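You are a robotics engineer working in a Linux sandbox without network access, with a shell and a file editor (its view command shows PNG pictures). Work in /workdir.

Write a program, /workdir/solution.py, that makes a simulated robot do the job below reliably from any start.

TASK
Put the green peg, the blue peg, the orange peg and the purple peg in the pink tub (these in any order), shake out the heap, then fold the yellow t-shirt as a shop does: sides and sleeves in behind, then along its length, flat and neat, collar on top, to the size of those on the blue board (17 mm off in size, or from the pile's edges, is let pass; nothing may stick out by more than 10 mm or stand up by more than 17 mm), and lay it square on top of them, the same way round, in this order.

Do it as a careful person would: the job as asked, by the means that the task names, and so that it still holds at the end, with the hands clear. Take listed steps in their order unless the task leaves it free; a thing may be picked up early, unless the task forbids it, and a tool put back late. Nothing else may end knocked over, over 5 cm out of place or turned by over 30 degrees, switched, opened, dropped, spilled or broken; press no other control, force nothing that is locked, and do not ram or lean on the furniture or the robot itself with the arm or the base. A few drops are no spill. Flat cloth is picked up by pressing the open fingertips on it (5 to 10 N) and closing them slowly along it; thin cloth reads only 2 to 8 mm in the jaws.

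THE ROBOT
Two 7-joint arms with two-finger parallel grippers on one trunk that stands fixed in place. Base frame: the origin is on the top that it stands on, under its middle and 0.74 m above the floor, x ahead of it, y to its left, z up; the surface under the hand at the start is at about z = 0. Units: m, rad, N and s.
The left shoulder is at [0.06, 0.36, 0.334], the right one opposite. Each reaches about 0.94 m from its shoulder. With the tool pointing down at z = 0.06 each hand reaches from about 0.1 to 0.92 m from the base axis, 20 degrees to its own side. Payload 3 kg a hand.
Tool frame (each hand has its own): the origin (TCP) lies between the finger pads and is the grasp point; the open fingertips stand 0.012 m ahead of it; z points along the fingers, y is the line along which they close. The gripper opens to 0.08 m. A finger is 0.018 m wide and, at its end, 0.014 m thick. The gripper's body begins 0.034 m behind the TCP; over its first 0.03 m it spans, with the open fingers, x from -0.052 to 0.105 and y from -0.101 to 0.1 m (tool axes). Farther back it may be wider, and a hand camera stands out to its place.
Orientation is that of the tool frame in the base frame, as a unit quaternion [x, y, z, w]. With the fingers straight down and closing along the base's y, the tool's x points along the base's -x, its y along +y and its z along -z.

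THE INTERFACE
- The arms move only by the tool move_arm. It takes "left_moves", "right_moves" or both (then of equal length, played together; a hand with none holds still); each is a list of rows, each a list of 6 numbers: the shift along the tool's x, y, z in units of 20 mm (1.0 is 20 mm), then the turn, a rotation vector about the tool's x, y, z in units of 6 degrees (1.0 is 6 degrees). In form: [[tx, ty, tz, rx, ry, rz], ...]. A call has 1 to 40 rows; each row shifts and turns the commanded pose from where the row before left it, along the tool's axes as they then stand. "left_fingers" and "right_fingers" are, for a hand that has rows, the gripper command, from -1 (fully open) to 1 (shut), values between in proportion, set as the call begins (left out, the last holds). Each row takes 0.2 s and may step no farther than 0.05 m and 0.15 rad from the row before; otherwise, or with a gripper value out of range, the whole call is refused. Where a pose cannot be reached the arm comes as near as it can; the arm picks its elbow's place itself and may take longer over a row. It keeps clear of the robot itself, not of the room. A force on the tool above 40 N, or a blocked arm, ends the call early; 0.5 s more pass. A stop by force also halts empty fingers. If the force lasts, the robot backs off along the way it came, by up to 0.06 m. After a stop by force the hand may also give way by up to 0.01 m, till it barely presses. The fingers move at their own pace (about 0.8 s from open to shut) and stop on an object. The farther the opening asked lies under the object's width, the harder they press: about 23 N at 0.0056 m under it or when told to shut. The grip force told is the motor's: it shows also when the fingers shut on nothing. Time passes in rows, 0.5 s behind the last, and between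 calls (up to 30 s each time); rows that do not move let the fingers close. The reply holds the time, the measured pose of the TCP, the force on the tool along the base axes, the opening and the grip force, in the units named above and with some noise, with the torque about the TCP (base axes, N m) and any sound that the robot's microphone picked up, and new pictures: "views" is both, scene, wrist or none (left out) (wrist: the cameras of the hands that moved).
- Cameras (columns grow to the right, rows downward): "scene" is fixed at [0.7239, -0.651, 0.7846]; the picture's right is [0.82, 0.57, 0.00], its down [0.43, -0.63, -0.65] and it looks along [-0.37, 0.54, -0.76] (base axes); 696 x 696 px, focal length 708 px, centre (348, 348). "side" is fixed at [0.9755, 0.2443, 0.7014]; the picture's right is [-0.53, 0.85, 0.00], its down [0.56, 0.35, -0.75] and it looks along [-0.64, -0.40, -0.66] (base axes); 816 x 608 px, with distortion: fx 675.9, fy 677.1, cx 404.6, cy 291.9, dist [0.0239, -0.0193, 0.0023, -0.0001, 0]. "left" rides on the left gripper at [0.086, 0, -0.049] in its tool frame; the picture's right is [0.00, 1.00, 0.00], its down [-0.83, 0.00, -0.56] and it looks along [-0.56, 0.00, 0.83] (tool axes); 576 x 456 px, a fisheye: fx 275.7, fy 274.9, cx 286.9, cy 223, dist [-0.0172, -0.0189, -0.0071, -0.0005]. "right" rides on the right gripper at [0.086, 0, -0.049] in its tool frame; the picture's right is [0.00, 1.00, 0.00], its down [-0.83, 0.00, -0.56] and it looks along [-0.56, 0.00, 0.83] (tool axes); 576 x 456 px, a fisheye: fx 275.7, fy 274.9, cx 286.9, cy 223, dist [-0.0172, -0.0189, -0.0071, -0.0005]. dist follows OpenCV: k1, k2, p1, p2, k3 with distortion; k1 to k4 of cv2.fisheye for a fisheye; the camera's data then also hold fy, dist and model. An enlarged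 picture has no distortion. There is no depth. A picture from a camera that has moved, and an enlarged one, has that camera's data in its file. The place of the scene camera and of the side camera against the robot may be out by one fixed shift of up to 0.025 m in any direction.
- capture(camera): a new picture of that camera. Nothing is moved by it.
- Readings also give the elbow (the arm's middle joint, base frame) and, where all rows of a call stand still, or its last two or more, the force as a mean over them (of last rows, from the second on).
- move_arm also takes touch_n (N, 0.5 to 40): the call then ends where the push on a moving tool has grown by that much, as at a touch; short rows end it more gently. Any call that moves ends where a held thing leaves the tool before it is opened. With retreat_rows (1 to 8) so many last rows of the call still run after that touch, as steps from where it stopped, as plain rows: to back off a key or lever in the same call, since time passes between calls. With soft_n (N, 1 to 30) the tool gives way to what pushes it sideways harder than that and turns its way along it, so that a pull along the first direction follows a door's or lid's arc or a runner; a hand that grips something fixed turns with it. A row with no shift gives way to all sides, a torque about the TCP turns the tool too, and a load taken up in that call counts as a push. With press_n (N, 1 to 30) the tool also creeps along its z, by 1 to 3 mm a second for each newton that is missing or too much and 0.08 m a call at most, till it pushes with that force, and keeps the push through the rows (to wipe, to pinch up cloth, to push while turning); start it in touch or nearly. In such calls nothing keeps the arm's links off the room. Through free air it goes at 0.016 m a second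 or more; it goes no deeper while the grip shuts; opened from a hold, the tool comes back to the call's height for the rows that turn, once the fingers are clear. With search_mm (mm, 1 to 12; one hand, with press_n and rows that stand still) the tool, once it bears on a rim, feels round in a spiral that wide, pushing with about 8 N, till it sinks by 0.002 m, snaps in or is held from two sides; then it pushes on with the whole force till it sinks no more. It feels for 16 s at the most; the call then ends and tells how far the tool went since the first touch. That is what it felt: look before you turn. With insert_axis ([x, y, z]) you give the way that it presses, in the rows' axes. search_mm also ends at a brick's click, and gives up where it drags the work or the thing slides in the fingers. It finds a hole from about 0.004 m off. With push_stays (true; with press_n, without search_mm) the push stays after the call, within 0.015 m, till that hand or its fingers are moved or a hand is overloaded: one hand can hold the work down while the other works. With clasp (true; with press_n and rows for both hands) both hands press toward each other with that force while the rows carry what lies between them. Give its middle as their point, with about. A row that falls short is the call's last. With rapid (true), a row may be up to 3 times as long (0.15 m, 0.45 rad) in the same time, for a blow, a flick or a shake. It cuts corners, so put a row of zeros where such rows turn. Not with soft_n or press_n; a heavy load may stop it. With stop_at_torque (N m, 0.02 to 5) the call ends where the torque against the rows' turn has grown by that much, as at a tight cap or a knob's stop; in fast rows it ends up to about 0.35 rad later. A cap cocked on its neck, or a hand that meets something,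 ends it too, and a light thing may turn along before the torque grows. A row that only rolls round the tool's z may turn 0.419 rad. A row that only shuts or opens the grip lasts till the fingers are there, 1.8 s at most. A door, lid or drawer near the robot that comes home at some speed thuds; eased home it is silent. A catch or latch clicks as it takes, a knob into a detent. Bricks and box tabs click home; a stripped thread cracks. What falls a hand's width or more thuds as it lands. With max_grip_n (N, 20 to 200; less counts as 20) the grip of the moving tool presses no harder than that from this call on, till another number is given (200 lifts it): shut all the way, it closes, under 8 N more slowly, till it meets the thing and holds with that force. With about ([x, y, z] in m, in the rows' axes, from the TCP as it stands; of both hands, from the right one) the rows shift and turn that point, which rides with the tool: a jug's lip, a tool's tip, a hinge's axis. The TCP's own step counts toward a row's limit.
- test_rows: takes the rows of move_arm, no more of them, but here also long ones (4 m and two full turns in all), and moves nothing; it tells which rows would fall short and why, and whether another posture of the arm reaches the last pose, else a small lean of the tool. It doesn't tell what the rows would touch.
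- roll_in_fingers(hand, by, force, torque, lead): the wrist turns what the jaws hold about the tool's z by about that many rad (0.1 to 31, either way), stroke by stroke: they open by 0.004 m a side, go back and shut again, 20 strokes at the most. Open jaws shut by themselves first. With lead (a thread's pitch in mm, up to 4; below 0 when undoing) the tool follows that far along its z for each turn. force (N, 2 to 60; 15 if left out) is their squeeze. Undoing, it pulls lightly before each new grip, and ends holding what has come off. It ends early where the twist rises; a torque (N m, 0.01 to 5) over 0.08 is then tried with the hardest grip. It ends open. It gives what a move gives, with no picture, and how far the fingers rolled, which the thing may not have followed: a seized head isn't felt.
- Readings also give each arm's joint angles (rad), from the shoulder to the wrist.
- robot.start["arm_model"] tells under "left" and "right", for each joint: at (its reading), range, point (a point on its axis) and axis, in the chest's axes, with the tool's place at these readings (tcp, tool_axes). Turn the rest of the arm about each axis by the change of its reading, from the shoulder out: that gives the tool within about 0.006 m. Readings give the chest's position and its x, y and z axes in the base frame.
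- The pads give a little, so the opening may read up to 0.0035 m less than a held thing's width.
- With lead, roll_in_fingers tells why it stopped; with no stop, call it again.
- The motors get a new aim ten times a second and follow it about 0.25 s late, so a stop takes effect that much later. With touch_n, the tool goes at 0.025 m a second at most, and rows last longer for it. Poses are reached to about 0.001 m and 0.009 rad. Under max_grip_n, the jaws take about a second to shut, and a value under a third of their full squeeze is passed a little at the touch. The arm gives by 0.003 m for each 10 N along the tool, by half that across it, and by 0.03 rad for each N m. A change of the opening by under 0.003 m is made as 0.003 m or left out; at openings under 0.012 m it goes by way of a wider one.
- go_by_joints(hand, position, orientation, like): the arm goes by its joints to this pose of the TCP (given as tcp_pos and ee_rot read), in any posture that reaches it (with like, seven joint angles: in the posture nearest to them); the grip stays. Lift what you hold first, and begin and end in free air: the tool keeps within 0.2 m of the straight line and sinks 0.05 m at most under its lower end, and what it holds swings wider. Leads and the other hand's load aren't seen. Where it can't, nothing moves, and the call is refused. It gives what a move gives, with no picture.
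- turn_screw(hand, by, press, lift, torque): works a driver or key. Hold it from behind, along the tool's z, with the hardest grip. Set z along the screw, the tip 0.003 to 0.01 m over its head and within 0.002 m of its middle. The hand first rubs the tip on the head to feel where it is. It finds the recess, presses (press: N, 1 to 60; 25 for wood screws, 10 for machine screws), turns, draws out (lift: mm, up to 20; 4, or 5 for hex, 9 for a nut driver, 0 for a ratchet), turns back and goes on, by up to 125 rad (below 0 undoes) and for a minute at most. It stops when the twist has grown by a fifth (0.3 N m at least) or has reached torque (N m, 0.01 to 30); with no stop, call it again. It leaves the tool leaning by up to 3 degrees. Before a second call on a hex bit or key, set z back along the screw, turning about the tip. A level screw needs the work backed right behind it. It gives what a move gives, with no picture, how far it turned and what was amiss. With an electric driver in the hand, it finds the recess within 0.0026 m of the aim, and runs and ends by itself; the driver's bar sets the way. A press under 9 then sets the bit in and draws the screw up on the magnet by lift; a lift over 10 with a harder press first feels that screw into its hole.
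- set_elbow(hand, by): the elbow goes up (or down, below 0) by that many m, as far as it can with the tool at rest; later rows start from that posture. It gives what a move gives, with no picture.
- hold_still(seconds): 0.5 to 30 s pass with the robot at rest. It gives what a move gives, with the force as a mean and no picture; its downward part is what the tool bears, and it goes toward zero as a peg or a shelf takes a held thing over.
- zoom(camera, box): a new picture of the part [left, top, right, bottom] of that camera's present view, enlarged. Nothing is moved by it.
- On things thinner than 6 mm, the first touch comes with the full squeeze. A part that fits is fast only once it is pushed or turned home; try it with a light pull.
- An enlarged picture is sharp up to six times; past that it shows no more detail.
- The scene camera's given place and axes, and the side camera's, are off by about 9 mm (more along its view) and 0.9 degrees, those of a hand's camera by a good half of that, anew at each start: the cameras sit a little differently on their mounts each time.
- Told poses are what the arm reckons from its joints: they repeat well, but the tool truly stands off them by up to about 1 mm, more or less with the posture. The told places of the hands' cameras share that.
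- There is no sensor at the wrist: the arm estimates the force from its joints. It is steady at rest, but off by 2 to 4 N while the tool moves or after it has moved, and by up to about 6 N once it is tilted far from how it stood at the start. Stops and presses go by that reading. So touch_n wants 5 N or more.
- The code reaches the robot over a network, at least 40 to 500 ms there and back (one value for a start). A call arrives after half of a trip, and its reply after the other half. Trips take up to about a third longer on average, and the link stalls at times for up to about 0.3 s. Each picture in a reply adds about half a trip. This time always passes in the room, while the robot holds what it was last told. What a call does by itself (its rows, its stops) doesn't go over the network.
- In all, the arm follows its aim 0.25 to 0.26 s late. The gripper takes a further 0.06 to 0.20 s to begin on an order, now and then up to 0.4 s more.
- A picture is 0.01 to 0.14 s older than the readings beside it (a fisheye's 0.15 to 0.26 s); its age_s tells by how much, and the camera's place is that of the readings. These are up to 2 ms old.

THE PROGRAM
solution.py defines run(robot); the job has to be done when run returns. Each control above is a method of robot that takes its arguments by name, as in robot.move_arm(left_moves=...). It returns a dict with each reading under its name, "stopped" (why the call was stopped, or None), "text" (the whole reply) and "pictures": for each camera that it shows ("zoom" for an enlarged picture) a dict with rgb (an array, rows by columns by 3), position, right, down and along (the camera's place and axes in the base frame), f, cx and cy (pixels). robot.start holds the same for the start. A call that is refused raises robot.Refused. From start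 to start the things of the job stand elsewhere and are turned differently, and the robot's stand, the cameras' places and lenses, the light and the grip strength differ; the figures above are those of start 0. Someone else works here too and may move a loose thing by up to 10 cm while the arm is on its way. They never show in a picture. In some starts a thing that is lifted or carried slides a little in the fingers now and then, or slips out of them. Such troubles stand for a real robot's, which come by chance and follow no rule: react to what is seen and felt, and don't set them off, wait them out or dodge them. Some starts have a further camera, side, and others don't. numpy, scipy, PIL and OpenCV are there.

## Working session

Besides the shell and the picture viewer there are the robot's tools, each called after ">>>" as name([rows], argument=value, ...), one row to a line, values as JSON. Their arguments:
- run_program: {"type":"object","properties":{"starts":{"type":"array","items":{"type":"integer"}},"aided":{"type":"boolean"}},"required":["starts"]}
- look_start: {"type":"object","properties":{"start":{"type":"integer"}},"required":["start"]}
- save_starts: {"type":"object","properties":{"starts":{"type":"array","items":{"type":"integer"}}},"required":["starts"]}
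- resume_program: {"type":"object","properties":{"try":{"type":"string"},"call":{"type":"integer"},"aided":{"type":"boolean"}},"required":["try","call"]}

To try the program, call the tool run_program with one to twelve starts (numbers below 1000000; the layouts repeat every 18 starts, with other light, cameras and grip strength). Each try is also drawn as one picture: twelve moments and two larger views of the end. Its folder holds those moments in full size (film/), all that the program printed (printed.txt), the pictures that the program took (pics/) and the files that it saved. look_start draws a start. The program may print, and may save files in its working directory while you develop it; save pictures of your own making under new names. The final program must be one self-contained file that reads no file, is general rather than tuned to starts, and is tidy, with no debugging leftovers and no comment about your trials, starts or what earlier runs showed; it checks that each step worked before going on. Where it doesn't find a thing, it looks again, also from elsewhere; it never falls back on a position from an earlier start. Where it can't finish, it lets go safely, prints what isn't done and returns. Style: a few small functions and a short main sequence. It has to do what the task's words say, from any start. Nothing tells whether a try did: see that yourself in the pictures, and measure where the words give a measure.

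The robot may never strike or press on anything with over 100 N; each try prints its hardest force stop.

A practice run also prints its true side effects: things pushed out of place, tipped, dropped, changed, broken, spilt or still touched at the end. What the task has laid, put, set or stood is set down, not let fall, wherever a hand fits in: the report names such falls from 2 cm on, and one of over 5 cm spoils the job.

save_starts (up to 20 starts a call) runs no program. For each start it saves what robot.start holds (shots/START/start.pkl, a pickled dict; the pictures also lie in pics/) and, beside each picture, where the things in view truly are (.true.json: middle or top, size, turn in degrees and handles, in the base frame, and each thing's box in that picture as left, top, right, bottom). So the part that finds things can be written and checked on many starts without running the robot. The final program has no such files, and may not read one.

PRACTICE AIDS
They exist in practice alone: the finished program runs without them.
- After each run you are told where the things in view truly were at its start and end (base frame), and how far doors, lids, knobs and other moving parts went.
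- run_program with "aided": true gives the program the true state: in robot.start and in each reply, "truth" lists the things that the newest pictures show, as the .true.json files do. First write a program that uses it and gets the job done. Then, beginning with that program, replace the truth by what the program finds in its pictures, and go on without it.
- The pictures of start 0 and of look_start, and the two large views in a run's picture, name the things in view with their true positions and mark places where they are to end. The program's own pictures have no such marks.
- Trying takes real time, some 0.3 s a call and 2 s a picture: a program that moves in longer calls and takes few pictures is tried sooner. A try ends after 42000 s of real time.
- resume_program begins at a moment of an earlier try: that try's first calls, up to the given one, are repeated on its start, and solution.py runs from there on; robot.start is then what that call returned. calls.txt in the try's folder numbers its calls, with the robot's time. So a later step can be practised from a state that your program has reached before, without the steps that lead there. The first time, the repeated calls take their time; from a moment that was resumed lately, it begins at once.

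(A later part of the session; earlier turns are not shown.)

```bash
cd /workdir; sed -n 1,420p src/p6_cloth.py
```

```text
# ---------------------------------------------------------------- seeing the shirt

K = dict(e1=0.014, e2=0.0, flare=0.008, w_hem=-0.016, w_sh=-0.013, gap=0.05, len_gap=0.055, length=-0.004, p0=-45, twist=35, out_l=0.022, out_r=0.007, ahead_r=-0.005, rolls=(30, -30),
         inset=0.045, lay_z=0.021, start=-0.095, end=0.078, loose=0.04, right=((24, 36), (42, 32)), end_twist=18, reach=0.915, rounds=12)


class Outline:
    """The shirt as it lies, measured along an axis from collar to hem and across it to the left."""

    def __init__(self, view, middle, yaw, z=0.005):
        grid = grid_about(middle, 0.34, yaw)
        yellow = view.shows(grid, z, "yellow")
        found = blobs(opened(yellow == 1, 1), 1500)
        if not found:
            raise Trouble("the shirt isn't in sight")
        cloth = ndimage.binary_fill_holes(closed(found[0], 3))
        rim = cv2.dilate(np.pad(cloth, 2).astype("u1"), disc(2)) > 0
        self.whole = not np.isnan(np.pad(yellow, 2, constant_values=np.nan)[rim]).any()
        self.front_up = (opened(view.shows(grid, z, "blue", "board") == 1, 1) & cloth).sum() * CELL ** 2 > 0.001
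        self.points = grid[cloth]
        self.middle = self.points.mean(0)
        self.turn_to(yaw)

    def turn_to(self, yaw):
        self.yaw, self.axes = yaw, heading(np.array([yaw, yaw + 90]))
        self.along, self.across = self.axes @ self.points.T

    def place(self, along, across):
        return np.array([along, across]) @ self.axes

    def ends(self, across, width=0.012):
        """Where the cloth begins and ends along the axis, on a line beside it."""
        band = self.along[abs(self.across - across) < width / 2]
        if len(band) == 0:
            raise Trouble("the shirt isn't as it was laid")
        return np.array([band.min(), band.max()])

    def sides(self, first, last):
        """The right and left edges at each centimetre between two distances from the hem."""
        hem = np.percentile(self.along, 99.5)
        bands = [self.across[abs(hem - self.along - station) < 0.003] for station in np.arange(first, last, 0.01)]
        if min(map(len, bands)) == 0:
            raise Trouble("the shirt isn't as it was laid")
        return np.array([[band.min(), band.max()] for band in bands])

    def square_up(self, first, last, weights=(0.5, 0.5)):
        """Turn the axis along the side edges between two distances from the hem; gives the edges."""
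        for _ in range(2):
            edge = self.sides(first, last) @ weights
            self.turn_to(self.yaw - np.degrees(np.arctan(np.polyfit(np.arange(len(edge)) * 0.01, edge, 1)[0])))
        return np.median(self.sides(first, last), 0)

    def hem(self, yaw):
        """The right and left corners of a square end that faces about toward yaw, or None."""
        for _ in range(3):
            right, left = (self.points[np.argmax(self.points @ heading(yaw + turn))] for turn in (-45, 45))
            span, yaw = norm(left - right), bearing(left - right) - 90
        along, across = heading(np.array([yaw, yaw + 90])) @ (self.points - (left + right) / 2).T
        end = (along > -0.07) & (along < -0.01)
        filled = (end & (abs(across) < span / 2 - 0.01)).sum() * CELL ** 2 / (0.06 * (span - 0.02))
        square = filled > 0.9 and along.max() < 0.025 and abs(across[end]).max() < span / 2 + 0.03
        return (right, left) if square and 0.14 < span < 0.345 else None

    def tip(self, yaw, radius=0.035):
        """The middle of the cloth round its farthest point in a direction."""
        farthest = self.points[np.argmax(self.points @ heading(yaw))]
        return self.points[norm(self.points - farthest) < radius].mean(0)

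    def long_axis(self):
        """The bearing of the shirt's long axis, toward the left arm."""
        yaw = bearing(np.linalg.eigh(np.cov(self.points.T))[1][:, 1])
        return near(yaw, bearing(SHOULDER["left"][:2] - self.middle) + 10)


def see_shirt(work, middle, yaw):
    """The shirt's outline from right over it; looks all over the table if it isn't near the middle given."""
    for _ in range(4):
        try:
            shirt = Outline(work.look(middle), middle, yaw)
            if shirt.whole and norm(shirt.middle - middle) < 0.12:
                return shirt
            middle = shirt.middle
        except Trouble:
            middle = shirt_place(work.survey(SURVEY[2::-1]))
    raise Trouble("the shirt isn't in full view")


def see_pile(work):
    work.pile = Pile([work.look(work.pile.middle, 0.2, 0.42)], work.pile)
    work.table.set_pile(work.pile)
    return work.pile


def shirt_place(views):
    found = blobs(covered(views, TABLE, 0.02, "yellow"), 1000)
    if not found:
        raise Trouble("the shirt isn't in sight")
    return TABLE[found[0]].mean(0)


# ---------------------------------------------------------------- handling cloth

PINCH_Z = 0.0125
PINCH = {1: (2, 0.04, 20)}


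def check_hold(arms, hands):
    if not all(arms.holds(hand) and arms.opening(hand) < 0.03 for hand in hands):
        raise Trouble("the cloth isn't in the fingers")


def pinching(point, yaw, pitch=0.0, roll=0.0):
    """Waypoints over a point of the cloth and on it."""
    return [pose_at(point, z, yaw, pitch, roll) for z in (0.1, PINCH_Z)]


def tip_rise(pose):
    """How much higher a pitched hand must be for its fingertips to go no deeper than an upright one's."""
    return heading(abs(pose[4])) @ [0.012, 0.009] - 0.012


def nip(arms, poses, gap, thickness):
    """Press the open fingertips on the cloth and shut them; again, wider and harder, if layers are missed."""
    for hand, pose in poses.items():
        stiffer = np.interp(norm(pose[:2] - SHOULDER[hand][:2]), [0.3, 0.5], [0.001, 0])
        pose[2] += tip_rise(pose) + stiffer
    arms.follow({hand: [raised(pose, pose[2] + rise) for rise in (0.03, 0.012, 0.005, 0.002, 0)] for hand, pose in poses.items()})
    arms.shut(poses, max_grip_n=25)
    for more in (1, 2):
        thin = {hand: pose for hand, pose in poses.items() if arms.opening(hand) < thickness}
        if thin:
            arms.follow({hand: [pose] * 4 + [raised(pose, pose[2] - 0.001 * more)]
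                         for hand, pose in thin.items()}, opening=gap + 0.008 * more)
            arms.shut(thin)
    check_hold(arms, poses)


def pinch(work, plans, gap, thickness=0.0006):
    """Pinch the cloth as the first fit plan begins; gives the rest of its ways."""
    ways = work.approach(plans, gap)
    nip(work.arms, {hand: way[1].copy() for hand, way in ways.items()}, gap, thickness)
    return part(ways, 2)


def leaning(yaw, toward, lean):
    """Yaw, pitch and roll of a hand whose body leans toward a bearing."""
    return np.r_[yaw, lean * heading(yaw - toward)]


def laying(end, travel, drop, yaw, z, lean=25.0, stroke=0.045):
    """Waypoints that lay cloth which hangs by drop so that the fingers finish at end, stroke it, and rise."""
    way = [pose_at(end - heading(travel) * (h - z), h, yaw) for h in np.linspace(drop, 0.06, 3 if drop > 0.2 else 2)]
    beyond, tilt = end + stroke * heading(travel), leaning(yaw, travel, lean)
    return way + [pose_at(end, z, *tilt), pose_at(beyond, z, *tilt), pose_at(beyond, 0.12, yaw)]


def lay_down(arms, ways, opening=0.016):
    """Follow the ways to the third last waypoint, open there, and stroke the held edge flat on the way out."""
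    arms.follow(part(ways, 0, -2), step=0.04)
    arms.follow({hand: [way[-3]] * 2 + [*np.linspace(way[-3], way[-2], 5), way[-2] + [0, 0, 0.03, 0, 0, 0], way[-1]]
                 for hand, way in ways.items()}, opening=opening)


def shake(arms, yaw):
    """Flick what hangs between the hands to and fro."""
    offsets = [np.r_[out * heading(yaw), up, 0, 0, 0] for out, up in
               ((0.055, 0.045), (-0.045, 0), (0.055, 0.045), (-0.045, 0), (0.035, 0.04), (0, 0), (0, 0))]
    arms.play({hand: arms.pose(hand) + offsets for hand in HANDS}, rapid=True)
    check_hold(arms, HANDS)


# ---------------------------------------------------------------- shaking out

Site = namedtuple("Site", "hem yaw middle")
# A t-shirt's rough outline, from the middle of its hem, and where the hands will work on it.
SHIRT = np.array([[along, side * across] for side in (1, -1) for along, across in
                  [(0, 0), (0, 0.08), (0, 0.156), (-0.06, 0.156), (-0.12, 0.156), (-0.18, 0.156), (-0.27, 0.2),
                   (-0.33, 0.2), (-0.39, 0.125), (-0.44, 0.055), (-0.15, 0.06), (-0.3, 0.08)]])
STANCES = [((-0.44, 0.14, 0.5), (-0.44, -0.14, 0.5)), ((0, 0.14, 0.02), (0, -0.14, 0.02)),
           ((0, 0.09, 0.02), (-0.395, 0.09, 0.02)), ((0, -0.09, 0.02), (-0.395, -0.09, 0.02))]


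def choose_site(table):
    """The place with the most room for the flat shirt, in reach of both hands."""
    hems, best = TABLE[::3, ::3][table.room[::3, ::3] > 0.01], []
    for yaw in range(-10, 91, 5):
        axes = heading(np.array([yaw, yaw + 90]))
        score = table.read(table.room, hems[:, None] + SHIRT @ axes).min(1).clip(None, 0.06)
        top = np.argsort(-score)[:400]
        for stance in STANCES:
            poses = {hand: np.c_[hems[top] + place[:2] @ axes, np.tile([place[2], 0, 0, 0], (len(top), 1))]
                     for hand, place in zip(HANDS, np.array(stance))}
            for hand, pose in poses.items():
                pose[:, 3] = bearing(pose[:, :2] - SHOULDER[hand][:2]) + WRIST_MIDDLE[hand]
                score[top] = np.min([score[top], reach_margin(hand, pose) + 0.03, norm(pose[:, :2]) - 0.15], 0)
            score[top] = np.minimum(score[top], arms_apart(poses) + 0.03)
        best.append((score[top].max(), yaw, hems[top[score[top].argmax()]]))
    _, yaw, hem = max(best, key=lambda entry: entry[0])
    return Site(hem, yaw, hem - 0.22 * heading(yaw))


def pull_out(work, heap, site):
    """Draw the heap's end toward the left hand; gives where the heap's middle then lies."""
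    yaw = heap.long_axis()
    tip, tail = heap.tip(yaw), heap.tip(yaw + 180)
    ends = grid_about(tip, 0.3, cell=0.01).reshape(-1, 2)
    ends = ends[(abs(norm(ends - tip) - 0.24) < 0.02) & (norm(ends - tail) > min(0.35, norm(tip - tail) + 0.2))]
    score = [work.table.read(work.table.room, tip + (ends - tip) * share) - 0.05 for share in (0.5, 0.75, 1)]
    for hand in HANDS:
        out = norm(ends - SHOULDER[hand][:2])
        score += [0.76 - out, out - 0.27]
    end = ends[np.argmax(np.min(score, 0))]
    drawn = yaw + wrap(bearing(end - heap.middle) - yaw)
    way = [*pinching(tip, yaw), pose_at(tip, 0.06, yaw), pose_at((tip + end) / 2, 0.12, (yaw + drawn) / 2),
           *laying(end, drawn, 0.06, drawn, 0.024, 0, 0.03)[1:]]
    lay_down(work.arms, pinch(work, either_hand(work.table, way, PINCH), 0.05), 0.04)
    return (end + tail) / 2


def two_ends(shirt):
    """For each hand, the end of the shirt on its side."""
    return {hand: shirt.tip(shirt.long_axis() + 90 - 90 * side) for hand, side in SIDES.items()}


def spread(work, drawn, site):
    """Lift the shirt by its two ends, stretch it, shake it, and lay it down toward the robot."""
    arms, ways, (along, across) = work.arms, {}, heading(np.array([site.yaw, site.yaw + 90]))
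    start, yaw = site.yaw + 90 + wrap(drawn.long_axis() - site.yaw - 90), site.yaw + 90
    for (hand, side), tip in zip(SIDES.items(), two_ends(drawn).values()):
        held = site.hem - 0.13 * along + side * 0.165 * across
        ways[hand] = [*pinching(tip, start), pose_at(tip, 0.2, start),
                      pose_at(0.7 * tip + 0.3 * held, 0.42, 0.7 * start + 0.3 * yaw), pose_at(held, 0.42 - 0.015 * side, yaw),
                      *(pose_at(site.hem + out * along + side * wide * across, z, yaw) for out, wide, z in
                        ((0, 0.23, 0.33 - 0.015 * side), (-0.17, 0.21, 0.17), (-0.33, 0.17, 0.04), (-0.33, 0.17, 0.04), (-0.33, 0.17, 0.13)))]
    ways = pinch(work, fitted(work.table, ways, PINCH), 0.05)
    arms.follow(part(ways, 0, 3))
    check_hold(arms, HANDS)
    arms.follow({hand: [way[2] + np.r_[SIDES[hand] * 0.05 * across, 0, 0, 0, 0]] for hand, way in ways.items()})
    arms.follow({hand: [way[2] + np.r_[SIDES[hand] * 0.085 * across, 0, 0, 0, 0]] for hand, way in ways.items()}, step=0.01, touch_n=5)
    span = (arms.pose("left") - arms.pose("right"))[:2] @ across - 0.015
    for hand, way in ways.items():
        out = SIDES[hand] * (way[2:, :2] - site.hem) @ across
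        way[2:, :2] += np.outer(SIDES[hand] * (np.minimum(np.r_[span, out[1:]], span / 2) - out), across)
    arms.follow(part(ways, 2, 3))
    shake(arms, site.yaw)
    lay_down(arms, part(ways, 3), 0.05)
    return site.middle + 0.03 * along


def lay_flat(work, shirt, site):
    """Lift the shirt by its hem's corners, shake it, and lay it out with the collar toward the robot."""
    arms, ways, grips = work.arms, {}, {}
    right, left = shirt.hem(site.yaw)
    shirt.turn_to(site.yaw + wrap(bearing(left - right) - 90 - site.yaw))
    for (hand, side), corner in zip(SIDES.items(), (left, right)):
        across = corner @ shirt.axes[1] - side * 0.016
        grips[hand] = shirt.place(shirt.ends(across)[1] - 0.005, across)
    span, along = norm(grips["left"] - grips["right"]) - 0.003, heading(site.yaw)
    for hand, side in SIDES.items():
        end = site.hem + side * heading(site.yaw + 90) * span / 2 - 0.026 * along
        ways[hand] = [*pinching(grips[hand], shirt.yaw + 90), pose_at(grips[hand] - 0.12 * shirt.axes[0], 0.25, shirt.yaw + 90),
                      pose_at(end - 0.3 * along, 0.5, site.yaw + 90), *laying(end, site.yaw, 0.47, site.yaw + 90, 0.023)]
    ways = pinch(work, fitted(work.table, ways, PINCH), 0.045)
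    arms.follow(part(ways, 0, 2))
    shake(arms, site.yaw)
    lay_down(arms, part(ways, 2))
    return site.middle


# ---------------------------------------------------------------- folding

def side_plans(table, shirt, side, at_hem, at_shoulder, beyond):
    """Plans that lift the shirt on a line along it, so that its side hangs, and lay it back with the side underneath.

    The line is laid a little beyond where it lay, which draws the body taut."""
    grips = {"left": shirt.place(shirt.ends(at_hem)[1] - 0.014, at_hem),
             "right": shirt.place(shirt.ends(at_shoulder)[0] + 0.02, at_shoulder)}
    out = side * shirt.axes[1]
    return fitted(table, {hand: [*pinching(grip, shirt.yaw), pose_at(grip - 0.015 * out, 0.06, shirt.yaw),
                                 *laying(grip + beyond * out, shirt.yaw + 90 * side, 0.16, shirt.yaw, 0.026)]
                          for hand, grip in grips.items()}, PINCH)


def fold_first_side(work, shirt, site):
    """Fold the side that has more room, and draw the shirt that way if the other side needs it."""
    middle, half, options = shirt.square_up(0.03, 0.2).mean(), work.pile.size[1] / 2 - 0.007, []
    for shift, side in itertools.product((0, 0.015, 0.03), (1, -1)):
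        first = side_plans(work.table, shirt, side, middle + side * (half - K["flare"]), middle + side * half, K["e1"] + shift)
        moved = copy.copy(shirt)
        moved.points = shirt.points + side * (shift + 0.015) * shirt.axes[1]
        moved.turn_to(shirt.yaw)
        line = middle + side * (shift + 0.015 - half)
        options.append((max(first[0].lack, side_plans(work.table, moved, -side, line, line, K["e2"])[0].lack), first))
        if options[-1][0] < 0.002:
            break
    lay_down(work.arms, pinch(work, min(options, key=lambda option: round(option[0], 3))[1], K["gap"], 0.0029))
    return shirt.middle


def fold_second_side(work, shirt, site):
    """Fold the side whose sleeve still shows, to the width of the pile."""
    body, chest = np.median(shirt.sides(0.03, 0.2), 0), shirt.sides(0.27, 0.35)
    side = 1 if chest[:, 1].max() - body[1] > body[0] - chest[:, 0].min() else -1
    done = (1 - side) // 2
    shirt.square_up(0.01, 0.39, np.eye(2)[done])
    at_hem, at_shoulder = (np.median(shirt.sides(first, first + 0.06)[:, done]) for first in (0.02, 0.33))
    plans = side_plans(work.table, shirt, side, at_hem + side * (work.pile.size[1] + K["w_hem"]), at_shoulder + side * (work.pile.size[1] + K["w_sh"]), K["e2"])
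    lay_down(work.arms, pinch(work, plans, K["gap"], 0.0029))
    return shirt.middle


def stack_plans(table, strip, pile):
    """Plans that lift the strip on the line of its last fold and lay it on the pile, the hem's half underneath.

    The sides stay tucked in only if each hand turns outward after its pinch. Over the pile the left hand has to lean
    inward, away from its arm's base, so it pinches first and leaning farther in still."""
    strip.square_up(0.03, 0.38)
    line = np.percentile(strip.along, 0.02) + pile.size[0] + K["length"]
    from_hem = np.percentile(strip.along, 99.5) - line
    edges = np.median(strip.sides(from_hem - 0.02, from_hem + 0.02), 0)
    middle, yaw = np.median(strip.sides(from_hem, from_hem + 0.17).mean(1)), strip.yaw + wrap(pile.yaw - strip.yaw)
    laid = [(K["start"], 0.245), *np.linspace((K["start"], 0.205), (K["end"] - 0.04, 0.055), 4),
            (K["end"], K["lay_z"]), (K["end"] + 0.04, K["lay_z"]), (K["end"] + 0.04, 0.11)]

    def way(hand, across, lean, twist, roll, out, ahead=0):
        side, grip, hang = SIDES[hand], strip.place(line, across), lean + twist
        aside = grip - 0.13 * strip.axes[1]
        start = {"left": [(grip, 0.1, lean), (grip, PINCH_Z, lean), *[(grip, 0.022, max(lean, 0))] * 3],
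                 "right": [*[(aside, 0.16, lean)] * 3, (grip, 0.1, lean), (grip, PINCH_Z, lean)]}[hand]
        poses = [pose_at(point, z, strip.yaw - 90 * side, -tilt)
                 for point, z, tilt in [*start, (grip, 0.06, start[-1][2] + 7 * (lean > 0)), (grip, 0.2, max(hang, -10))]]
        tips = [pose_at(grip + out * strip.axes[1], pile.top + 0.245, strip.yaw - 90 * side, -hang, -side * roll / 2)]
        for (along, z), share in zip(laid, (1, 1, 1, 0.6, 0.3, 0, 0, 0)):
            tips.append(pose_at(pile.middle + [along + ahead * (1 - share), across + out - middle] @ heading(np.array([yaw, yaw + 90])), pile.top + z, yaw - 90 * side,
                                -lean - share * twist - (1 - share) * K["end_twist"], -side * (share * roll + (1 - share) * 25)))
        tips = np.array([tips[0], np.mean(tips[:2], 0), *tips[1:]])
        tips[:, :3] -= rotation(tips).apply([0, 0, 0.012]) + 0.008 * rotation(tips).apply([0, 0, 1]) * [1, 1, 0]
        return [*poses, *tips]

    firm = {1: ((2, 0.06), (1, 0.03), (20, 0.03)), 4: ((0.3, 2), (0.03, 0.2), (0.3, 20)), 6: (0.2, (0.03, 0.2), 0.05),
            **{index: (0.2, (hold, 0.1), K["loose"]) for index, hold in zip(range(7, 13), (0.3, 0.3, 0.3, 0.3, 0.3, 0.1))}}
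    plans = [plan for roll, (lean, twist) in itertools.product(K["rolls"], K["right"]) for plan in fitted(table, {
        "left": way("left", edges[1] - K["inset"], K["p0"], K["twist"], roll, K["out_l"]),
        "right": way("right", edges[0] + 0.015, lean, twist, 0, K["out_r"], K["ahead_r"])}, firm, 0.002)]
    return sorted(plans, key=lambda plan: plan.cost + abs(plan.ways["right"][4, 4]))


def push_pile(work, goal):
    """Push the board by its edge, along one of its axes, till the pile has come to a place."""
    arms, pile = work.arms, work.pile
    hand, quarter = min(HANDS, key=lambda hand: norm(pile.middle - SHOULDER[hand][:2])), pile.quarter(goal - pile.middle)
    travel = pile.yaw + 90 * quarter
    touch, far = pile.middle - (pile.size[quarter % 2] / 2 + 0.023) * heading(travel), (goal - pile.middle) @ heading(travel)
    way = [unwound(hand, pose_at(touch + out * heading(travel), z, travel + 180, 40)) for out, z in
           ((-0.025, 0.13), (-0.025, 0.03), (-0.025, 0.0175), (far, 0.0175), (far - 0.02, 0.0175), (far - 0.03, 0.08))]
    work.go({hand: way[0]}, opening=0.08)
    arms.follow({hand: way[1:2]})
    pile.middle = goal
    arms.play(interpolate({hand: [arms.pose(hand), *way[2:]]}, 0.012))
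    work.table.set_pile(pile)
    if norm(see_pile(work).middle - goal) > 0.03:
        raise Trouble("the board didn't go where it was pushed")


def put_pile_back(work):
    if work.pushed_from is not None:
        if norm(see_pile(work).middle - work.pushed_from) > 0.015:
            push_pile(work, work.pushed_from)
        work.pushed_from = None


def stack(work, strip, site):
    """Fold the strip along its length onto the pile; a board that is out of reach is pushed nearer first."""
    arms, gap, pile = work.arms, K["len_gap"], see_pile(work)
    if norm(pile.in_reach() - pile.middle) > 0.015:
        work.pushed_from = pile.middle
        push_pile(work, pile.in_reach())
    ways = work.approach(stack_plans(work.table, strip, work.pile), gap, 0.005)
    nip(arms, {"left": ways["left"][1].copy()}, gap, 0.004)
    arms.follow(part(ways, 2, 4))
    nip(arms, {"right": ways["right"][4].copy()}, gap, 0.004)
    arms.follow(part(ways, 5, 10), step=0.04)
    check_hold(arms, HANDS)
    lay_down(arms, part(ways, 10), 0.02)
    return work.pile.middle


def pat_plans(table, pile):
    """Plans that go over the shirt's folded end and its middle, as far to the left as there is room."""
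    for leftmost in (0.066, 0.055, 0.044):
        spots = np.array(list(itertools.product((-0.005, 0.045), np.linspace(-0.066, leftmost, 4))))
        way = [pose_at(pile.middle + spot, pile.top + 0.018, pile.yaw + 90) for spot in spots @ heading(np.array([pile.yaw, pile.yaw + 90]))]
        yield from either_hand(table, [raised(way[0], TRAVEL_Z), *way], dict.fromkeys(range(1, 9), (0.3, 0.1, 2)))


def pat(work):
    """Press the shirt on the pile flat with the open fingertips."""
    pile = work.pile
    work.table.add(inside(TABLE, pile.middle, pile.size, pile.yaw), pile.top + 0.01)
    (hand, way), = work.approach(pat_plans(work.table, pile), 0.08).items()
    dabs = [raised(pose, pose[2] + tip_rise(pose) + rise) for pose in way[1:] for rise in (0.042, 0, 0, 0.042)]
    work.arms.follow({hand: [*dabs, raised(way[-1], TRAVEL_Z)]}, step=0.03)


def next_step(shirt, site):
    """What the shirt needs next, going by how it lies."""
    hem = shirt.hem(site.yaw)
    if hem and shirt.front_up and abs(wrap(bearing(hem[1] - hem[0]) - 90 - site.yaw)) < 25:
        length, width = np.ptp(shirt.along), np.ptp(shirt.square_up(0.03, 0.17))
        for shortest, narrowest, widest, step in ((0.415, 0.29, 0.34, fold_first_side), (0.415, 0.215, 0.28, fold_second_side),
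                                                  (0.415, 0.15, 0.215, stack)):
            if 0 < length - shortest < 0.075 and narrowest < width <= widest:
                return step
    if hem and norm(hem[1] - hem[0]) > 0.265:
        return lay_flat
    ends = two_ends(shirt)
    in_reach = all(norm(end - SHOULDER[hand][:2]) < 0.82 for hand, end in ends.items())
    return spread if in_reach and norm(ends["left"] - ends["right"]) > 0.27 else pull_out
```

```bash
cd /workdir; sed -n 420,480p src/p6_cloth.py; cat src/p4_work.py; cat src/p3_things.py
```

```text
    return spread if in_reach and norm(ends["left"] - ends["right"]) > 0.27 else pull_out


def faults(work):
    """What is amiss with the shirt as it lies on the pile."""
    pile = work.pile
    shirt = Outline(work.look(pile.middle, 0.2, 0.42), pile.middle, pile.yaw, pile.top + 0.016)
    edges = np.percentile([shirt.along, shirt.across], [0.02, 99.98], 1) - shirt.axes @ pile.middle
    size, off = abs(edges[1] - edges[0] - pile.size).max(), abs(edges - np.outer([-0.5, 0.5], pile.size)).max()
    return [text for text, amiss in ((f"the shirt is {1000 * size:.0f} mm off the size of the others", size > 0.017),
                                     (f"the shirt lies {1000 * off:.0f} mm off the pile's edges", off > 0.017),
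                                     ("the shirt's front isn't on top", not shirt.front_up)) if amiss]


def fold_shirt(work, views):
    """Look at the shirt and do what it needs next, till it is on the pile."""
    work.pile = Pile(views)
    work.arms.table = Table(views, work.pile)
    site, middle = choose_site(work.table), shirt_place(views)
    see_pile(work)
    for _ in range(K["rounds"]):
        try:
            shirt = see_shirt(work, middle, site.yaw)
            step = next_step(shirt, site)
            middle = step(work, shirt, site)
            if step is stack:
                return
        except Trouble as trouble:
            print(f"Looking again: {trouble}.")
            work.let_go()
            put_pile_back(work)
    raise Trouble("the shirt isn't folded and on the pile")


def run(robot):
    work, undone = Work(robot), []
    try:
        views, left_out = put_pegs_away(work)
        undone += [f"the {colour} peg isn't in the tub" for colour in left_out]
        fold_shirt(work, views)
        pat(work)
        undone += faults(work)
    except (Trouble, robot.Refused) as trouble:
        undone.append(f"the job was broken off: {trouble}")
        work.let_go()
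    try:
        put_pile_back(work)
        work.go({})
    except (Trouble, robot.Refused) as trouble:
        undone.append(f"the table isn't left in order: {trouble}")
        work.let_go()
    print("Not done: " + "; ".join(undone) + "." if undone else "Done.")


# ---------------------------------------------------------------- the workplace

Plan = namedtuple("Plan", "ways lack cost")
SURVEY = [{"left": ((0.36, 0.22, 0.70), 0, 18), "right": ((0.36, -0.30, 0.70), 0, 18)},
          {"left": ((0.42, 0.52, 0.50), 20, 22), "right": ((0.46, 0.00, 0.36), 30, 15)},
          {"left": ((0.46, 0.02, 0.36), -30, 15), "right": ((0.33, -0.46, 0.45), -20, 22)},
          {"left": ((0.62, 0.12, 0.42), -180, 20), "right": ((0.46, -0.50, 0.42), 90, 18)},
          {"left": ((0.44, 0.40, 0.45), -90, 12), "right": ((0.66, -0.16, 0.42), 180, 20)}]


def margins(table, paths):
    """For each step of the hands' paths, how far it is from each thing that limits it."""
    limits = [(arms_apart(paths) - 0.008) / 3] if len(paths) == 2 else []
    for hand, poses in paths.items():
        limits += [reach_margin(hand, poses), body_margin(poses), table.headroom(poses)]
    return np.stack(limits, -1)


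def tilted(table, ways, grasps, spare):
    """Tilt the waypoints as little and as smoothly as lets the arms reach them and keep clear.

    Grasps tells, by waypoint, how firmly its yaw, pitch and roll are held."""
    poses = np.stack(list(ways.values()), 1)
    count, size = len(poses), 3 * len(ways)
    blend = np.array([np.interp(np.arange(0, count - 0.9, 0.5), range(count), row) for row in np.eye(count)]).T
    samples = np.einsum("sn,nhk->shk", blend, poses)
    held = np.tile([0.06, 0.025, 0.025], (count, len(ways)))
    for index, firmness in grasps.items():
        held[index] = np.ravel([np.broadcast_to(value, len(ways)) for value in firmness], "F")
    smooth = np.diff(np.eye(count), axis=0) * 0.004 / (0.015 + norm(np.diff(poses[:, 0, :3], axis=0)))[:, None]
    stiffness = np.vstack([np.diag(held.ravel()), np.kron(smooth, np.eye(size))])

    def lacks(tilts, probes=np.zeros((1, size))):
        probed = np.tile(samples, (len(probes), 1, 1))
        probed[..., 3:] += (blend @ tilts.reshape(count, size) + probes[:, None]).reshape(len(probed), -1, 3)
        return 1000 * (spare - margins(table, dict(zip(ways, probed.swapaxes(0, 1))))).clip(0).reshape(len(probes), len(blend), -1)

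    def slopes(tilts):
        probed = lacks(tilts, 0.2 * np.eye(size + 1, size))
        return np.vstack([np.einsum("vsk,sn->sknv", (probed[:-1] - probed[-1]) / 0.2, blend).reshape(-1, tilts.size), stiffness])

    fit = least_squares(lambda tilts: np.r_[lacks(tilts).ravel(), stiffness @ tilts], np.zeros(count * size), slopes,
                        x_scale=15, ftol=1e-3, max_nfev=60)
    poses[..., 3:] += fit.x.reshape(count, -1, 3)
    ways = dict(zip(ways, poses.swapaxes(0, 1)))
    between = min(body_margin(path).min() for path in interpolate(ways, 0.02).values())
    return Plan(ways, max(lacks(fit.x).max() / 1000 - spare, -between - 0.005, 0), fit.cost)


def fitted(table, ways, grasps, spare=0.005):
    """Plans, the best first, for either way round of each hand on waypoints that fix only the line of closing."""
    turned = {}
    for hand, way in ways.items():
        both = [np.array(way), np.array(way) * [1, 1, 1, 1, -1, -1] + [0, 0, 0, 180, 0, 0]]
        both = [way - [0, 0, 0, 360 * np.round(wrist_turn(hand, way).mean() / 360), 0, 0] for way in both]
        turns = [abs(wrist_turn(hand, way)).max() for way in both]
        turned[hand] = [both[i] for i in np.argsort(turns) if turns[i] <= max(175, min(turns))]
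    plans = [tilted(table, dict(zip(ways, choice)), grasps, spare) for choice in itertools.product(*turned.values())]
    return sorted(plans, key=lambda plan: round(plan.cost))


def either_hand(table, way, grasps):
    """Plans for one hand or the other, the one with the most to spare first."""
    return sorted((plan for hand in HANDS for plan in fitted(table, {hand: way}, grasps)), key=lambda plan: (
        round(plan.cost), -min(reach_margin(hand, poses).min() for hand, poses in plan.ways.items())))


class Work:
    """The arms, the cameras, and what is known of the table."""

    def __init__(self, robot):
        self.robot, self.arms, self.eyes = robot, Arms(robot), Eyes()
        self.pile, self.pushed_from = None, None

    @property
    def table(self):
        return self.arms.table

    def survey(self, stations):
        """Pictures from both hands at each station."""
        views = []
        for station in stations:
            self.arms.travel({hand: camera_at(hand, *place) for hand, place in station.items()}, views="wrist")
            views += [self.eyes.view(self.arms.state, hand) for hand in HANDS]
        return views

    def go(self, goals, **options):
        """Take these hands to their goals, and the other one out of the way."""
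        arms = self.arms
        try:
            arms.travel({**PARK, **goals}, **options)
        except OutOfReach:
            for hand in HANDS:
                with suppress(OutOfReach):
                    arms.follow({hand: [raised(arms.pose(hand), max(arms.pose(hand)[2], 0.25))]})
                if arms.pose(hand)[2] > 0.2:
                    arms.untwist(hand, PARK[hand])
            arms.travel({**PARK, **goals}, **options)

    def look(self, middle, half=0.3, z=0.5):
        """An enlarged picture from over a place."""
        stands = [(hand, camera_at(hand, np.r_[middle + 0.03 * heading(yaw), z], yaw))
                  for hand in sorted(HANDS, key=lambda hand: abs(norm(middle - SHOULDER[hand][:2]) - 0.45))
                  for yaw in bearing(middle - SHOULDER[hand][:2]) + np.array([0, -30, 30, -60, 60, -90, 90])]
        hand, pose = max(stands, key=lambda stand: margins(self.table, {
            hand: pose[None] for hand, pose in [*PARK.items(), stand]}).min().clip(None, 0.02))
        self.go({hand: pose}, views="wrist")
        view = self.eyes.view(self.arms.state, hand)
        rim = view.pixels(np.c_[middle + half * heading(np.arange(0, 360, 15)), np.zeros(24)])
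        rim = rim[rim[:, 0] > -99].clip(0, view.grey.shape[::-1])
        box = [*np.floor(rim.min(0)).astype(int).tolist(), *np.ceil(rim.max(0)).astype(int).tolist()]
        view = View(self.eyes, hand, self.robot.zoom(camera=hand, box=box)["pictures"]["zoom"], view.tool)
        for hand in filter(self.arms.twisted, HANDS):
            self.arms.untwist(hand, PARK[hand])
        return view

    def let_go(self):
        """Set what the hands hold down on a free place near by, open them, and raise them."""
        arms = self.arms
        held = {hand: arms.pose(hand) for hand in HANDS if arms.holds(hand)}
        with suppress(Trouble):
            if held and self.table and min(pose[2] for pose in held.values()) > 0.035:
                middle, free = np.mean(list(held.values()), 0), TABLE[self.table.room > 0.7 * self.table.room.max()]
                shift, z = free[np.argmin(norm(free - middle[:2]))] - middle[:2], max(middle[2], TRAVEL_Z)
                over = {hand: pose_at(pose[:2] + shift, z, *pose[3:]) for hand, pose in held.items()}
                arms.follow({hand: [raised(held[hand], z), pose, raised(pose, 0.05)] for hand, pose in over.items()})
                arms.follow({hand: [raised(pose, 0.021)] for hand, pose in over.items()}, touch_n=8)
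        for hand in held:
            with suppress(Trouble):
                arms.follow({hand: [arms.pose(hand)] * 3}, opening=0.035)
        for hand in HANDS:
            with suppress(Trouble):
                if arms.pose(hand)[2] < TRAVEL_Z - 0.01:
                    arms.follow({hand: [raised(arms.pose(hand), TRAVEL_Z)]})

    def ready(self, plan, opening):
        """Go to a plan's beginning; gives how far the arms would fall short from there."""
        try:
            self.go({hand: way[0] for hand, way in plan.ways.items()}, opening=opening)
        except Trouble:
            return 1
        self.arms.raise_elbows(plan.ways)
        return self.arms.shortfall(plan.ways)

    def approach(self, plans, opening, leeway=0.002):
        """Go to the beginning of the first plan that has room and is in reach, else of the nearest miss; gives its ways."""
        tight, tried = [], []
        for plan in plans:
            if plan.lack > leeway:
                tight.append(plan)
            elif len(tried) < 4:
                tried.append((self.ready(plan, opening), plan))
                if tried[-1][0] < 0.004:
                    return plan.ways
        for plan in sorted((plan for plan in tight if plan.lack < 0.025), key=lambda plan: plan.lack)[:3]:
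            tried.append((self.ready(plan, opening), plan))
            if tried[-1][0] < 0.004:
                return plan.ways
        shortfall, plan = min(tried, key=lambda entry: entry[0], default=(1, None))
        if shortfall > 0.03 or plan is not tried[-1][1] and self.ready(plan, opening) > 0.03:
            raise Trouble("there is no room for the hands")
        return plan.ways


# ---------------------------------------------------------------- the things on the table

def covered(views, grid, z, *colours):
    """The cells where some view shows one of the colours."""
    return np.any([opened(view.shows(grid, z, *colours) == 1, 1) for view in views], 0)


def agreed(views, grid, heights, *colours):
    """The cells that are seen, and where no view shows anything but these colours at any of the heights."""
    seen = np.array([view.shows(grid, z, *colours) for view in views for z in heights])
    return (seen == 1).any(0) & (seen != 0).all(0)


def inside(grid, middle, size, yaw):
    return (abs((grid - middle) @ heading(np.array([yaw, yaw + 90])).T) < np.asarray(size) / 2).all(-1)


def hull(mask):
    return cv2.fillConvexPoly(np.zeros(mask.shape, "u1"), cv2.convexHull(cv2.findNonZero(mask.astype("u1"))), 1) > 0


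class Table:
    """Where cloth may lie, and how high things stand."""

    def __init__(self, views, pile=None):
        seen = np.array([view.shows(TABLE, 0, "table", "yellow") for view in views])
        top = inside(TABLE, *box_round(TABLE[blobs(opened((seen == 1).sum(0) > 0.4 * (seen >= 0).sum(0), 4))[0]]))
        bare = closed(covered(views, TABLE, 0, "table", "yellow") & top, 5)
        tall = opened(~bare & ~covered(views, TABLE, 0.045, "table", "yellow") & top, 6)
        if pile:
            tall &= ~inside(TABLE, pile.middle, pile.size + 0.07, pile.yaw)
            bare &= ~inside(TABLE, (pile.middle + pile.in_reach()) / 2, pile.size + 0.02, pile.yaw)
        self.room = (ndimage.distance_transform_edt(bare) - ndimage.distance_transform_edt(~bare)) * 0.003
        self.height = np.zeros(bare.shape)
        self.add(cv2.dilate(tall.astype("u1"), disc(2)) > 0, 0.062)
        self.without_pile = self.height
        if pile:
            self.set_pile(pile)

    def set_pile(self, pile):
        self.height = self.without_pile
        self.add(inside(TABLE, pile.middle, pile.size + 0.03, pile.yaw), 0.008)
        self.add(inside(TABLE, pile.middle, pile.size, pile.yaw), pile.top)

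    def add(self, mask, top):
        """Enter a thing of some height, with a steep slope round it."""
        if mask.any():
            self.height = np.maximum(self.height, top - 0.009 * ndimage.distance_transform_edt(~mask))

    @staticmethod
    def read(layer, points):
        return ndimage.map_coordinates(layer, np.moveaxis(points[..., :2] - TABLE[0, 0], -1, 0) / 0.003, order=1, mode="nearest")

    def headroom(self, poses):
        """How far a gripper stays over what is under it."""
        points = on_tool(poses, UNDERSIDE)
        return (points[..., 2] - self.read(self.height, points)).min(1)


def find_tub(views, grid=TABLE):
    """The tub's middle and the bearing of a side."""
    for blob in blobs(opened(closed(covered(views, grid, 0.03, "pink"), 2), 4), 500)[:1]:
        near = grid_about(grid[blob].mean(0), 0.13)
        layers = [view.shows(near, z, "pink") for view in views for z in (0.012, 0.052)]
        outlines = [blobs(opened(closed(layer == 1, 2), 3), 1500)[:1]
                    for layer in layers if not np.isnan(layer[norm(near - near[65, 65]) < 0.08]).any()]
        outlines = [hull(found[0]) for found in outlines if found]
        if outlines:
            body = np.mean(outlines, 0) > 0.8
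            if body.any():
                middle, size, yaw = box_round(near[body])
                if 0.085 < size[1] and size[0] < 0.135:
                    return middle, yaw
    return None


class Pile:
    """The folded shirts: middle, size (length, width), top, and the bearing from collar to fold."""

    top = 0.052

    def __init__(self, views, before=None):
        boards = [box_round(TABLE[blob]) for blob in blobs(closed(covered(views, TABLE, 0.008, "board"), 5), 300)]
        boards = [board for board in boards if 0.22 < board[1][0] < 0.32 and 0.18 < board[1][1] < 0.27]
        if not boards and not before:
            raise Trouble("the blue board isn't in sight")
        middle, size, yaw = boards[0] if boards else (before.middle, before.size + 0.025, before.yaw)
        grid = grid_about(middle, size / 2 + 0.01, yaw)
        views = [view for view in views if not np.isnan(view.shows(grid, 0.04, "table")).any()]
        if not views:
            raise Trouble("the pile isn't in full view")
        view = min(views, key=lambda view: norm(view.mount()[0][:2] - middle))
        shirts = blobs(opened(view.shows(grid, 0.04, "table", "board") == 0, 5))[0]
        spread = grid[shirts] @ heading(np.array([yaw, yaw + 90])).T
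        low, high = np.percentile(spread, [0.3, 99.7], 0)
        self.middle, self.size = (low + high) / 2 @ heading(np.array([yaw, yaw + 90])), high - low
        face = view.sample(view.grey, grid_about(self.middle, self.size / 2 * [0.8, 0.6], yaw), 0.048)
        seams = np.nan_to_num(cv2.GaussianBlur(face, (0, 0), 1) - cv2.GaussianBlur(face, (0, 0), 4)) ** 2
        first, last = seams[:len(seams) // 3].mean(), seams[-len(seams) // 3:].mean()
        self.yaw = wrap(near(yaw, before.yaw) if before else yaw if first > last else yaw + 180)
        # The outline leaves out the collar's points and the rounding of the sides.
        self.middle, self.size = self.middle - 0.0055 * heading(self.yaw), self.size + [0.012, 0.008]

    def quarter(self, vector):
        """Which of the pile's four directions, counted from its own bearing, is nearest to a vector."""
        return int(np.round((bearing(vector) - self.yaw) / 90))

    def in_reach(self):
        """Its middle, or else the nearest place along one of its axes where both hands can work on it."""
        toward = max((SHOULDER[hand][:2] - self.middle for hand in HANDS), key=norm)
        way = heading(self.yaw + 90 * self.quarter(toward))
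        return self.middle + way * max(norm(toward) - K["reach"], 0) / (way @ unit(toward))
```

```bash
cd /workdir; cat dev/log.py; ls runs/028_start293 runs/028_start293/film; tail -30 runs/028_start293/log.txt | cut -c1-330
```

```text
# ---- dev: logging
import os, sys, time, pickle, traceback
START = int(os.getcwd().split('start')[-1]) if 'start' in os.getcwd() else 0
LOG = open('log.txt', 'w'); T0 = time.time(); DEV = dict(n=0, shots=True)
def log(*a): print(*a, file=LOG, flush=True)
def stack_names(): return '/'.join([f.name for f in traceback.extract_stack() if f.filename == __file__ or 'solution' in f.filename][2:-2][-4:])
def shirt_truth(r):
    for t in r.get('truth') or []:
        if t['name'] == 'yellow t-shirt': return {k: v for k, v in t.items() if k not in ('name', 'box')}
def names_now(): return [f.name for f in traceback.extract_stack()]
class Spy:
    def __init__(s, robot): s.r, s.start, s.Refused = robot, robot.start, robot.Refused
    def __getattr__(s, name):
        def call(**k):
            DEV['n'] += 1; where = stack_names()
            if time.time() - T0 > DEV.get("limit", 7800) or DEV['n'] > 320: raise TimeoutError('watchdog')
            if DEV['shots'] and name == 'move_arm' and k.get('views') == 'none' and (('max_grip_n' in k or len(k.get('left_moves', [])) > 8) and 'stack' in names_now() and 'go' not in names_now() or DEV.pop('snap', 0)): k['views'] = 'both'
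            try: r = getattr(s.r, name)(**k)
            except s.Refused as e: log(DEV['n'], name, where, 'REFUSED', e); raise
            line = f"{DEV['n']} {name} {where} t={r.get('time')} real={time.time() - T0:.0f} {r.get('stopped') or ''}"
            for h in HANDS:
                if h + '_moves' in k and name == 'move_arm':
                    e = (Rotation.from_quat(r[h + '_ee_rot']) * DOWN.inv()).as_euler('ZYX', degrees=True).round().astype(int).tolist()
                    line += f" | {h[0]}{len(k.get(h + '_moves', []))} {r[h + '_tcp_pos']} {e} F{r[h + '_force']} g{r[h + '_finger_gap']} {r[h + '_grip_force']} el{np.round(r[h + '_joint angles'], 1).tolist()}"
                if name == 'go_by_joints' and h == k['hand']: line += f" {h} {r[h + '_tcp_pos']} {r[h + '_joint angles']}"
            log(line)
            extra = [l for l in r.get('text', '').split('\n') if l and l.split(':')[0].split('_')[-1] not in ('time', 'pos', 'rot', 'force', 'torque', 'gap', 'joint angles', 'elbow', 'chest position', 'chest axes', 'mean force') and 'joints allow' not in l]
            if extra: log('      ', extra)
            for t in r.get('truth') or []:
                if t['name'].startswith('folded') and t['centre'][2] > 0.03: DEV['pile'] = (t['centre'], t['yaw'])
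                if 'centre' in t and 'yellow t' not in t['name']:
                    was = DEV.setdefault('at', {}).setdefault(t['name'], t['centre'])
                    if norm(np.subtract(was, t['centre'])) > 0.003: log('      MOVED', t['name'], was, t['centre'], t.get('yaw'), t.get('tilt')); DEV['at'][t['name']] = t['centre']
            if r.get('pictures') and shirt_truth(r) and 'peg' not in where and 'survey' not in where:
                DEV['truth'] = shirt_truth(r); log('      SHIRT', DEV['truth'])
            return r
        return call
_look = Work.look
def look_saved(s, middle, *a, **k):
    v = _look(s, middle, *a, **k); t = DEV.get('truth') or {}
    pickle.dump((v.picture, v.hand, v.tool.as_quat(), s.eyes.error, s.eyes.table_colour, middle, t), open(f"look{DEV['n']:03d}.pkl", 'wb'))
    return v
Work.look = look_saved
_app = Work.approach
def plan_logged(s, plans, opening, *a):
    seen = []; t = time.process_time()
    def gen():
        for p in plans: seen.append(p); yield p
    W = _app(s, gen(), opening, *a); p = [p for p in seen if p.ways is W][0]
    log('   PLAN #%d lack %.3f cost %.0f cpu %.1f' % (len(seen), p.lack, p.cost, time.process_time() - t))
    for h in W: log('      ', h, [[*q[:3].round(3).tolist(), *q[3:].round().astype(int).tolist()] for q in W[h]])
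    return W
Work.approach = plan_logged
_next = next_step
def next_step(shirt, site, *a):
    step = _next(shirt, site, *a); log('   NEXT', step.__name__, 'yaw %.1f len %.3f' % (shirt.yaw, np.ptp(shirt.along)), 'middle', shirt.middle.round(3), 'front', shirt.front_up, site); return step
_pile = Pile.__init__
def pile_logged(s, *a):
    _pile(s, *a); log('   PILE', s.middle.round(4), s.size.round(4), round(float(s.yaw), 1), 'TRUE', DEV.get('pile'))
Pile.__init__ = pile_logged
_lay = lay_down
_run = run
def run(robot):
    K.update(VARIANTS.get(START, {})); log(K)
    try: (MAIN or _run)(Spy(robot))
    except Exception as e:
        log(traceback.format_exc()); print('STOP', DEV['n'], repr(e), [f.name for f in traceback.extract_tb(e.__traceback__)][2:])
    print('calls', DEV['n'], 'real %.0f' % (time.time() - T0))
MAIN = None; VARIANTS = {}
runs/028_start293:
calls.txt
film
film.png
log.txt
look042.pkl
look044.pkl
look052.pkl
look065.pkl
look075.pkl
look085.pkl
look093.pkl
look096.pkl
look101.pkl
look119.pkl
look121.pkl
pics
printed.txt
solution.py

runs/028_start293/film:
00_0s.png
01_41s.png
02_56s.png
03_84s.png
04_109s.png
05_136s.png
06_175s.png
07_214s.png
08_280s.png
09_328s.png
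10_345s.png
11_396s.png
105 move_arm stack/nip/shut/play t=324.3 real=2903  | l3 [0.3943, 0.2333, 0.0185] [-91, 43, 0] F[-1.0, 1.2, 8.0] g0.0075 14.2 el[0.0, 0.5, 0.5, 2.5, -1.1, 1.1, -0.1]
106 move_arm fold_shirt/stack/follow/play t=327.5 real=3013  | l10 [0.3931, 0.2356, 0.0218] [-91, -14, 0] F[-0.4, 0.7, 5.3] g0.0074 14.0 el[-0.6, 0.5, 0.6, 2.7, -1.1, 0.0, -0.6] | r10 [0.3916, 0.1243, 0.1004] [89, -28, 0] F[0.4, -3.4, -0.9] g0.055 0.0 el[1.1, 0.4, -0.1, 2.2, 1.3, 0.3, -1.7]
107 move_arm stack/nip/follow/play t=330.0 real=3089  | r6 [0.3922, 0.1244, 0.0171] [89, -24, 0] F[-0.9, -1.8, 5.7] g0.0551 0.3 el[1.1, 0.7, -0.0, 2.1, 1.4, 0.2, -1.8]
108 move_arm stack/nip/shut/play t=336.3 real=3282  | r3 [0.3926, 0.1246, 0.017] [89, -24, 0] F[-1.5, -1.1, 5.2] g0.0078 8.6 el[1.1, 0.7, -0.1, 2.1, 1.4, 0.2, -1.8]
109 move_arm fold_shirt/stack/follow/play t=341.2 real=3437  | l17 [0.4405, 0.5295, 0.3049] [-108, 10, -30] F[-2.1, -0.9, -0.4] g0.0072 13.6 el[-1.9, 0.7, 1.9, 2.2, -0.8, 1.8, -1.5] | r17 [0.3861, 0.4005, 0.2993] [72, -60, 0] F[-0.2, -0.1, -2.7] g0.0074 7.5 el[1.2, 0.7, 0.1, 1.4, 1.4, -0.1, -1.4]
110 move_arm stack/lay_down/follow/play t=344.8 real=3557  | l9 [0.6003, 0.469, 0.0814] [-105, 21, -29] F[-1.2, -0.4, 0.2] g0.0072 13.5 el[-0.9, 1.0, 1.0, 1.8, -1.2, 1.6, -1.1] | r9 [0.5569, 0.3478, 0.0815] [69, -45, 22] F[0.3, -1.7, -1.1] g0.0073 7.0 el[0.9, 1.2, -0.1, 0.9, 1.2, 0.7, -1.3]
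111 move_arm stack/lay_down/follow/play t=348.2 real=3656  | l10 [0.6397, 0.4565, 0.1721] [-105, 20, -26] F[-1.5, 1.4, -0.9] g0.0202 0.1 el[-0.9, 0.9, 1.1, 1.7, -1.1, 1.7, -1.2] | r10 [0.5945, 0.3355, 0.1693] [69, -49, 23] F[0.6, -1.8, -1.2] g0.0203 0.2 el[0.9, 1.1, -0.1, 0.9, 1.2, 0.8, -1.3]
112 move_arm ready/go/travel/play t=355.5 real=3674  | l26 [0.4777, 0.3855, 0.1499] [-109, 0, 0] F[0.0, 2.0, 0.1] g0.0798 0.0 el[-1.7, 0.9, 1.6, 2.6, -1.2, 1.0, -1.2] | r26 [0.3777, -0.58, 0.3155] [15, 0, 0] F[1.8, -2.2, -1.2] g0.0797 0.2 el[0.1, -0.6, -0.7, 2.6, -0.4, 1.1, -0.5]
113 set_elbow plan_logged/approach/ready/raise_elbows t=357.6 real=3679 
       ['left hand out of reach, approached as far as the arm can: row 1']
114 test_rows plan_logged/approach/ready/shortfall t=None real=3680 
       ['every row is in reach']
   PLAN #1 lack 0.000 cost 0 cpu 0.2
       left [[0.478, 0.386, 0.15, -108, 0, 0], [0.478, 0.386, 0.07, -108, 0, 0], [0.491, 0.427, 0.07, -108, 0, 0], [0.505, 0.469, 0.07, -108, 0, 0], [0.519, 0.511, 0.07, -108, 0, 0], [0.525, 0.37, 0.07, -108, 0, 0], [0.539, 0.411, 0.07, -108, 0, 0], [0.553, 0.453, 0.07, -108, 0, 0], [0.567, 0.495, 0.07, -108, 0, 0]]
115 move_arm pat/follow/play t=366.8 real=3841  | l40 [0.5384, 0.4113, 0.1121] [-108, 0, 0] F[-0.9, 0.9, 0.8] g0.0798 0.1 el[-1.1, 0.4, 0.9, 2.4, -0.6, 0.6, -1.6]
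116 move_arm pat/follow/play t=371.9 real=3937  | l21 [0.5668, 0.4947, 0.1492] [-109, 0, 0] F[-0.5, 1.0, 0.7] g0.0798 0.0 el[-1.2, 0.4, 0.9, 2.3, -0.5, 0.7, -1.8]
117 move_arm look/go/travel/play t=377.0 real=3953  | l21 [0.5935, 0.4641, 0.3431] [11, 22, 0] F[-0.2, 0.6, -0.4] g0.0798 0.1 el[-0.9, 0.3, 0.8, 1.7, -0.2, 1.6, 0.1] | r21 [0.3802, -0.5796, 0.3199] [15, 0, 0] F[0.5, -3.5, -0.9] g0.0797 0.0 el[0.1, -0.6, -0.6, 2.6, -0.4, 1.1, -0.5]
118 zoom faults/look_saved/look t=None real=3957 
       ['1.67 times; it has an f, cx and cy of its own']
119 go_by_joints faults/look_saved/look/untwist t=380.4 real=3965  left [0.2999, 0.6597, 0.3202] [-0.744, -0.496, -0.145, 2.595, -0.075, 1.042, -0.834]
120 move_arm look/go/travel/play t=383.8 real=3977  | l12 [0.5935, 0.4642, 0.3405] [12, 22, 0] F[-1.2, -0.2, -0.6] g0.0798 0.0 el[-0.4, 0.2, 0.3, 1.7, -0.0, 1.6, 0.0] | r12 [0.3793, -0.5799, 0.3202] [15, 0, 0] F[1.4, -1.8, -0.5] g0.0797 0.0 el[0.1, -0.6, -0.6, 2.6, -0.4, 1.1, -0.5]
121 zoom put_pile_back/see_pile/look_saved/look t=None real=3980 
       ['1.65 times; it has an f, cx and cy of its own']
   PILE [0.5002 0.4423] [0.252 0.222] -18.4 TRUE None
122 move_arm push_pile/go/travel/play t=389.9 real=4000  | l21 [0.4487, 0.2923, 0.1309] [-109, 40, 0] F[-1.4, 1.6, 0.8] g0.0798 0.1 el[-0.1, 0.1, 0.5, 2.6, -1.1, 0.8, -0.6] | r21 [0.3794, -0.5797, 0.3202] [15, 0, 0] F[1.1, -1.9, -0.4] g0.0797 0.0 el[0.1, -0.6, -0.6, 2.6, -0.4, 1.1, -0.5]
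123 move_arm put_pile_back/push_pile/follow/play t=391.3 real=4006  | l3 [0.4503, 0.292, 0.0295] [-108, 40, 0] F[-0.5, 1.1, 1.0] g0.0798 0.1 el[-0.1, 0.4, 0.5, 2.5, -1.4, 0.9, -0.3]
124 move_arm put_pile_back/push_pile/play t=394.1 real=4031 stopped in row 10 (left hand): the force on the tool passed its limit at 40 N (the readings are from after the stop); the commanded pose is now the measured one | l24 [0.4711, 0.355, 0.0192] [-108, 40, 1] F[-1.5, 0.8, 1.2] g0.0798 0.0 el[-0.2, 0.4, 0.4, 2.5, -1.6, 0.8, 
       ['stops so far: 1, the hardest at 40 N', 'stopped in row 10 (left hand): the force on the tool passed its limit at 40 N (the readings are from after the stop); the commanded pose is now the measured one']
125 move_arm let_go/follow/play t=395.5 real=4053  | l3 [0.4713, 0.3537, 0.1501] [-108, 40, 1] F[-1.0, 2.1, 1.0] g0.0798 0.1 el[-0.2, -0.0, 0.4, 2.7, -1.2, 0.8, -0.7]
       ['stops so far: 1, the hardest at 40 N']
```

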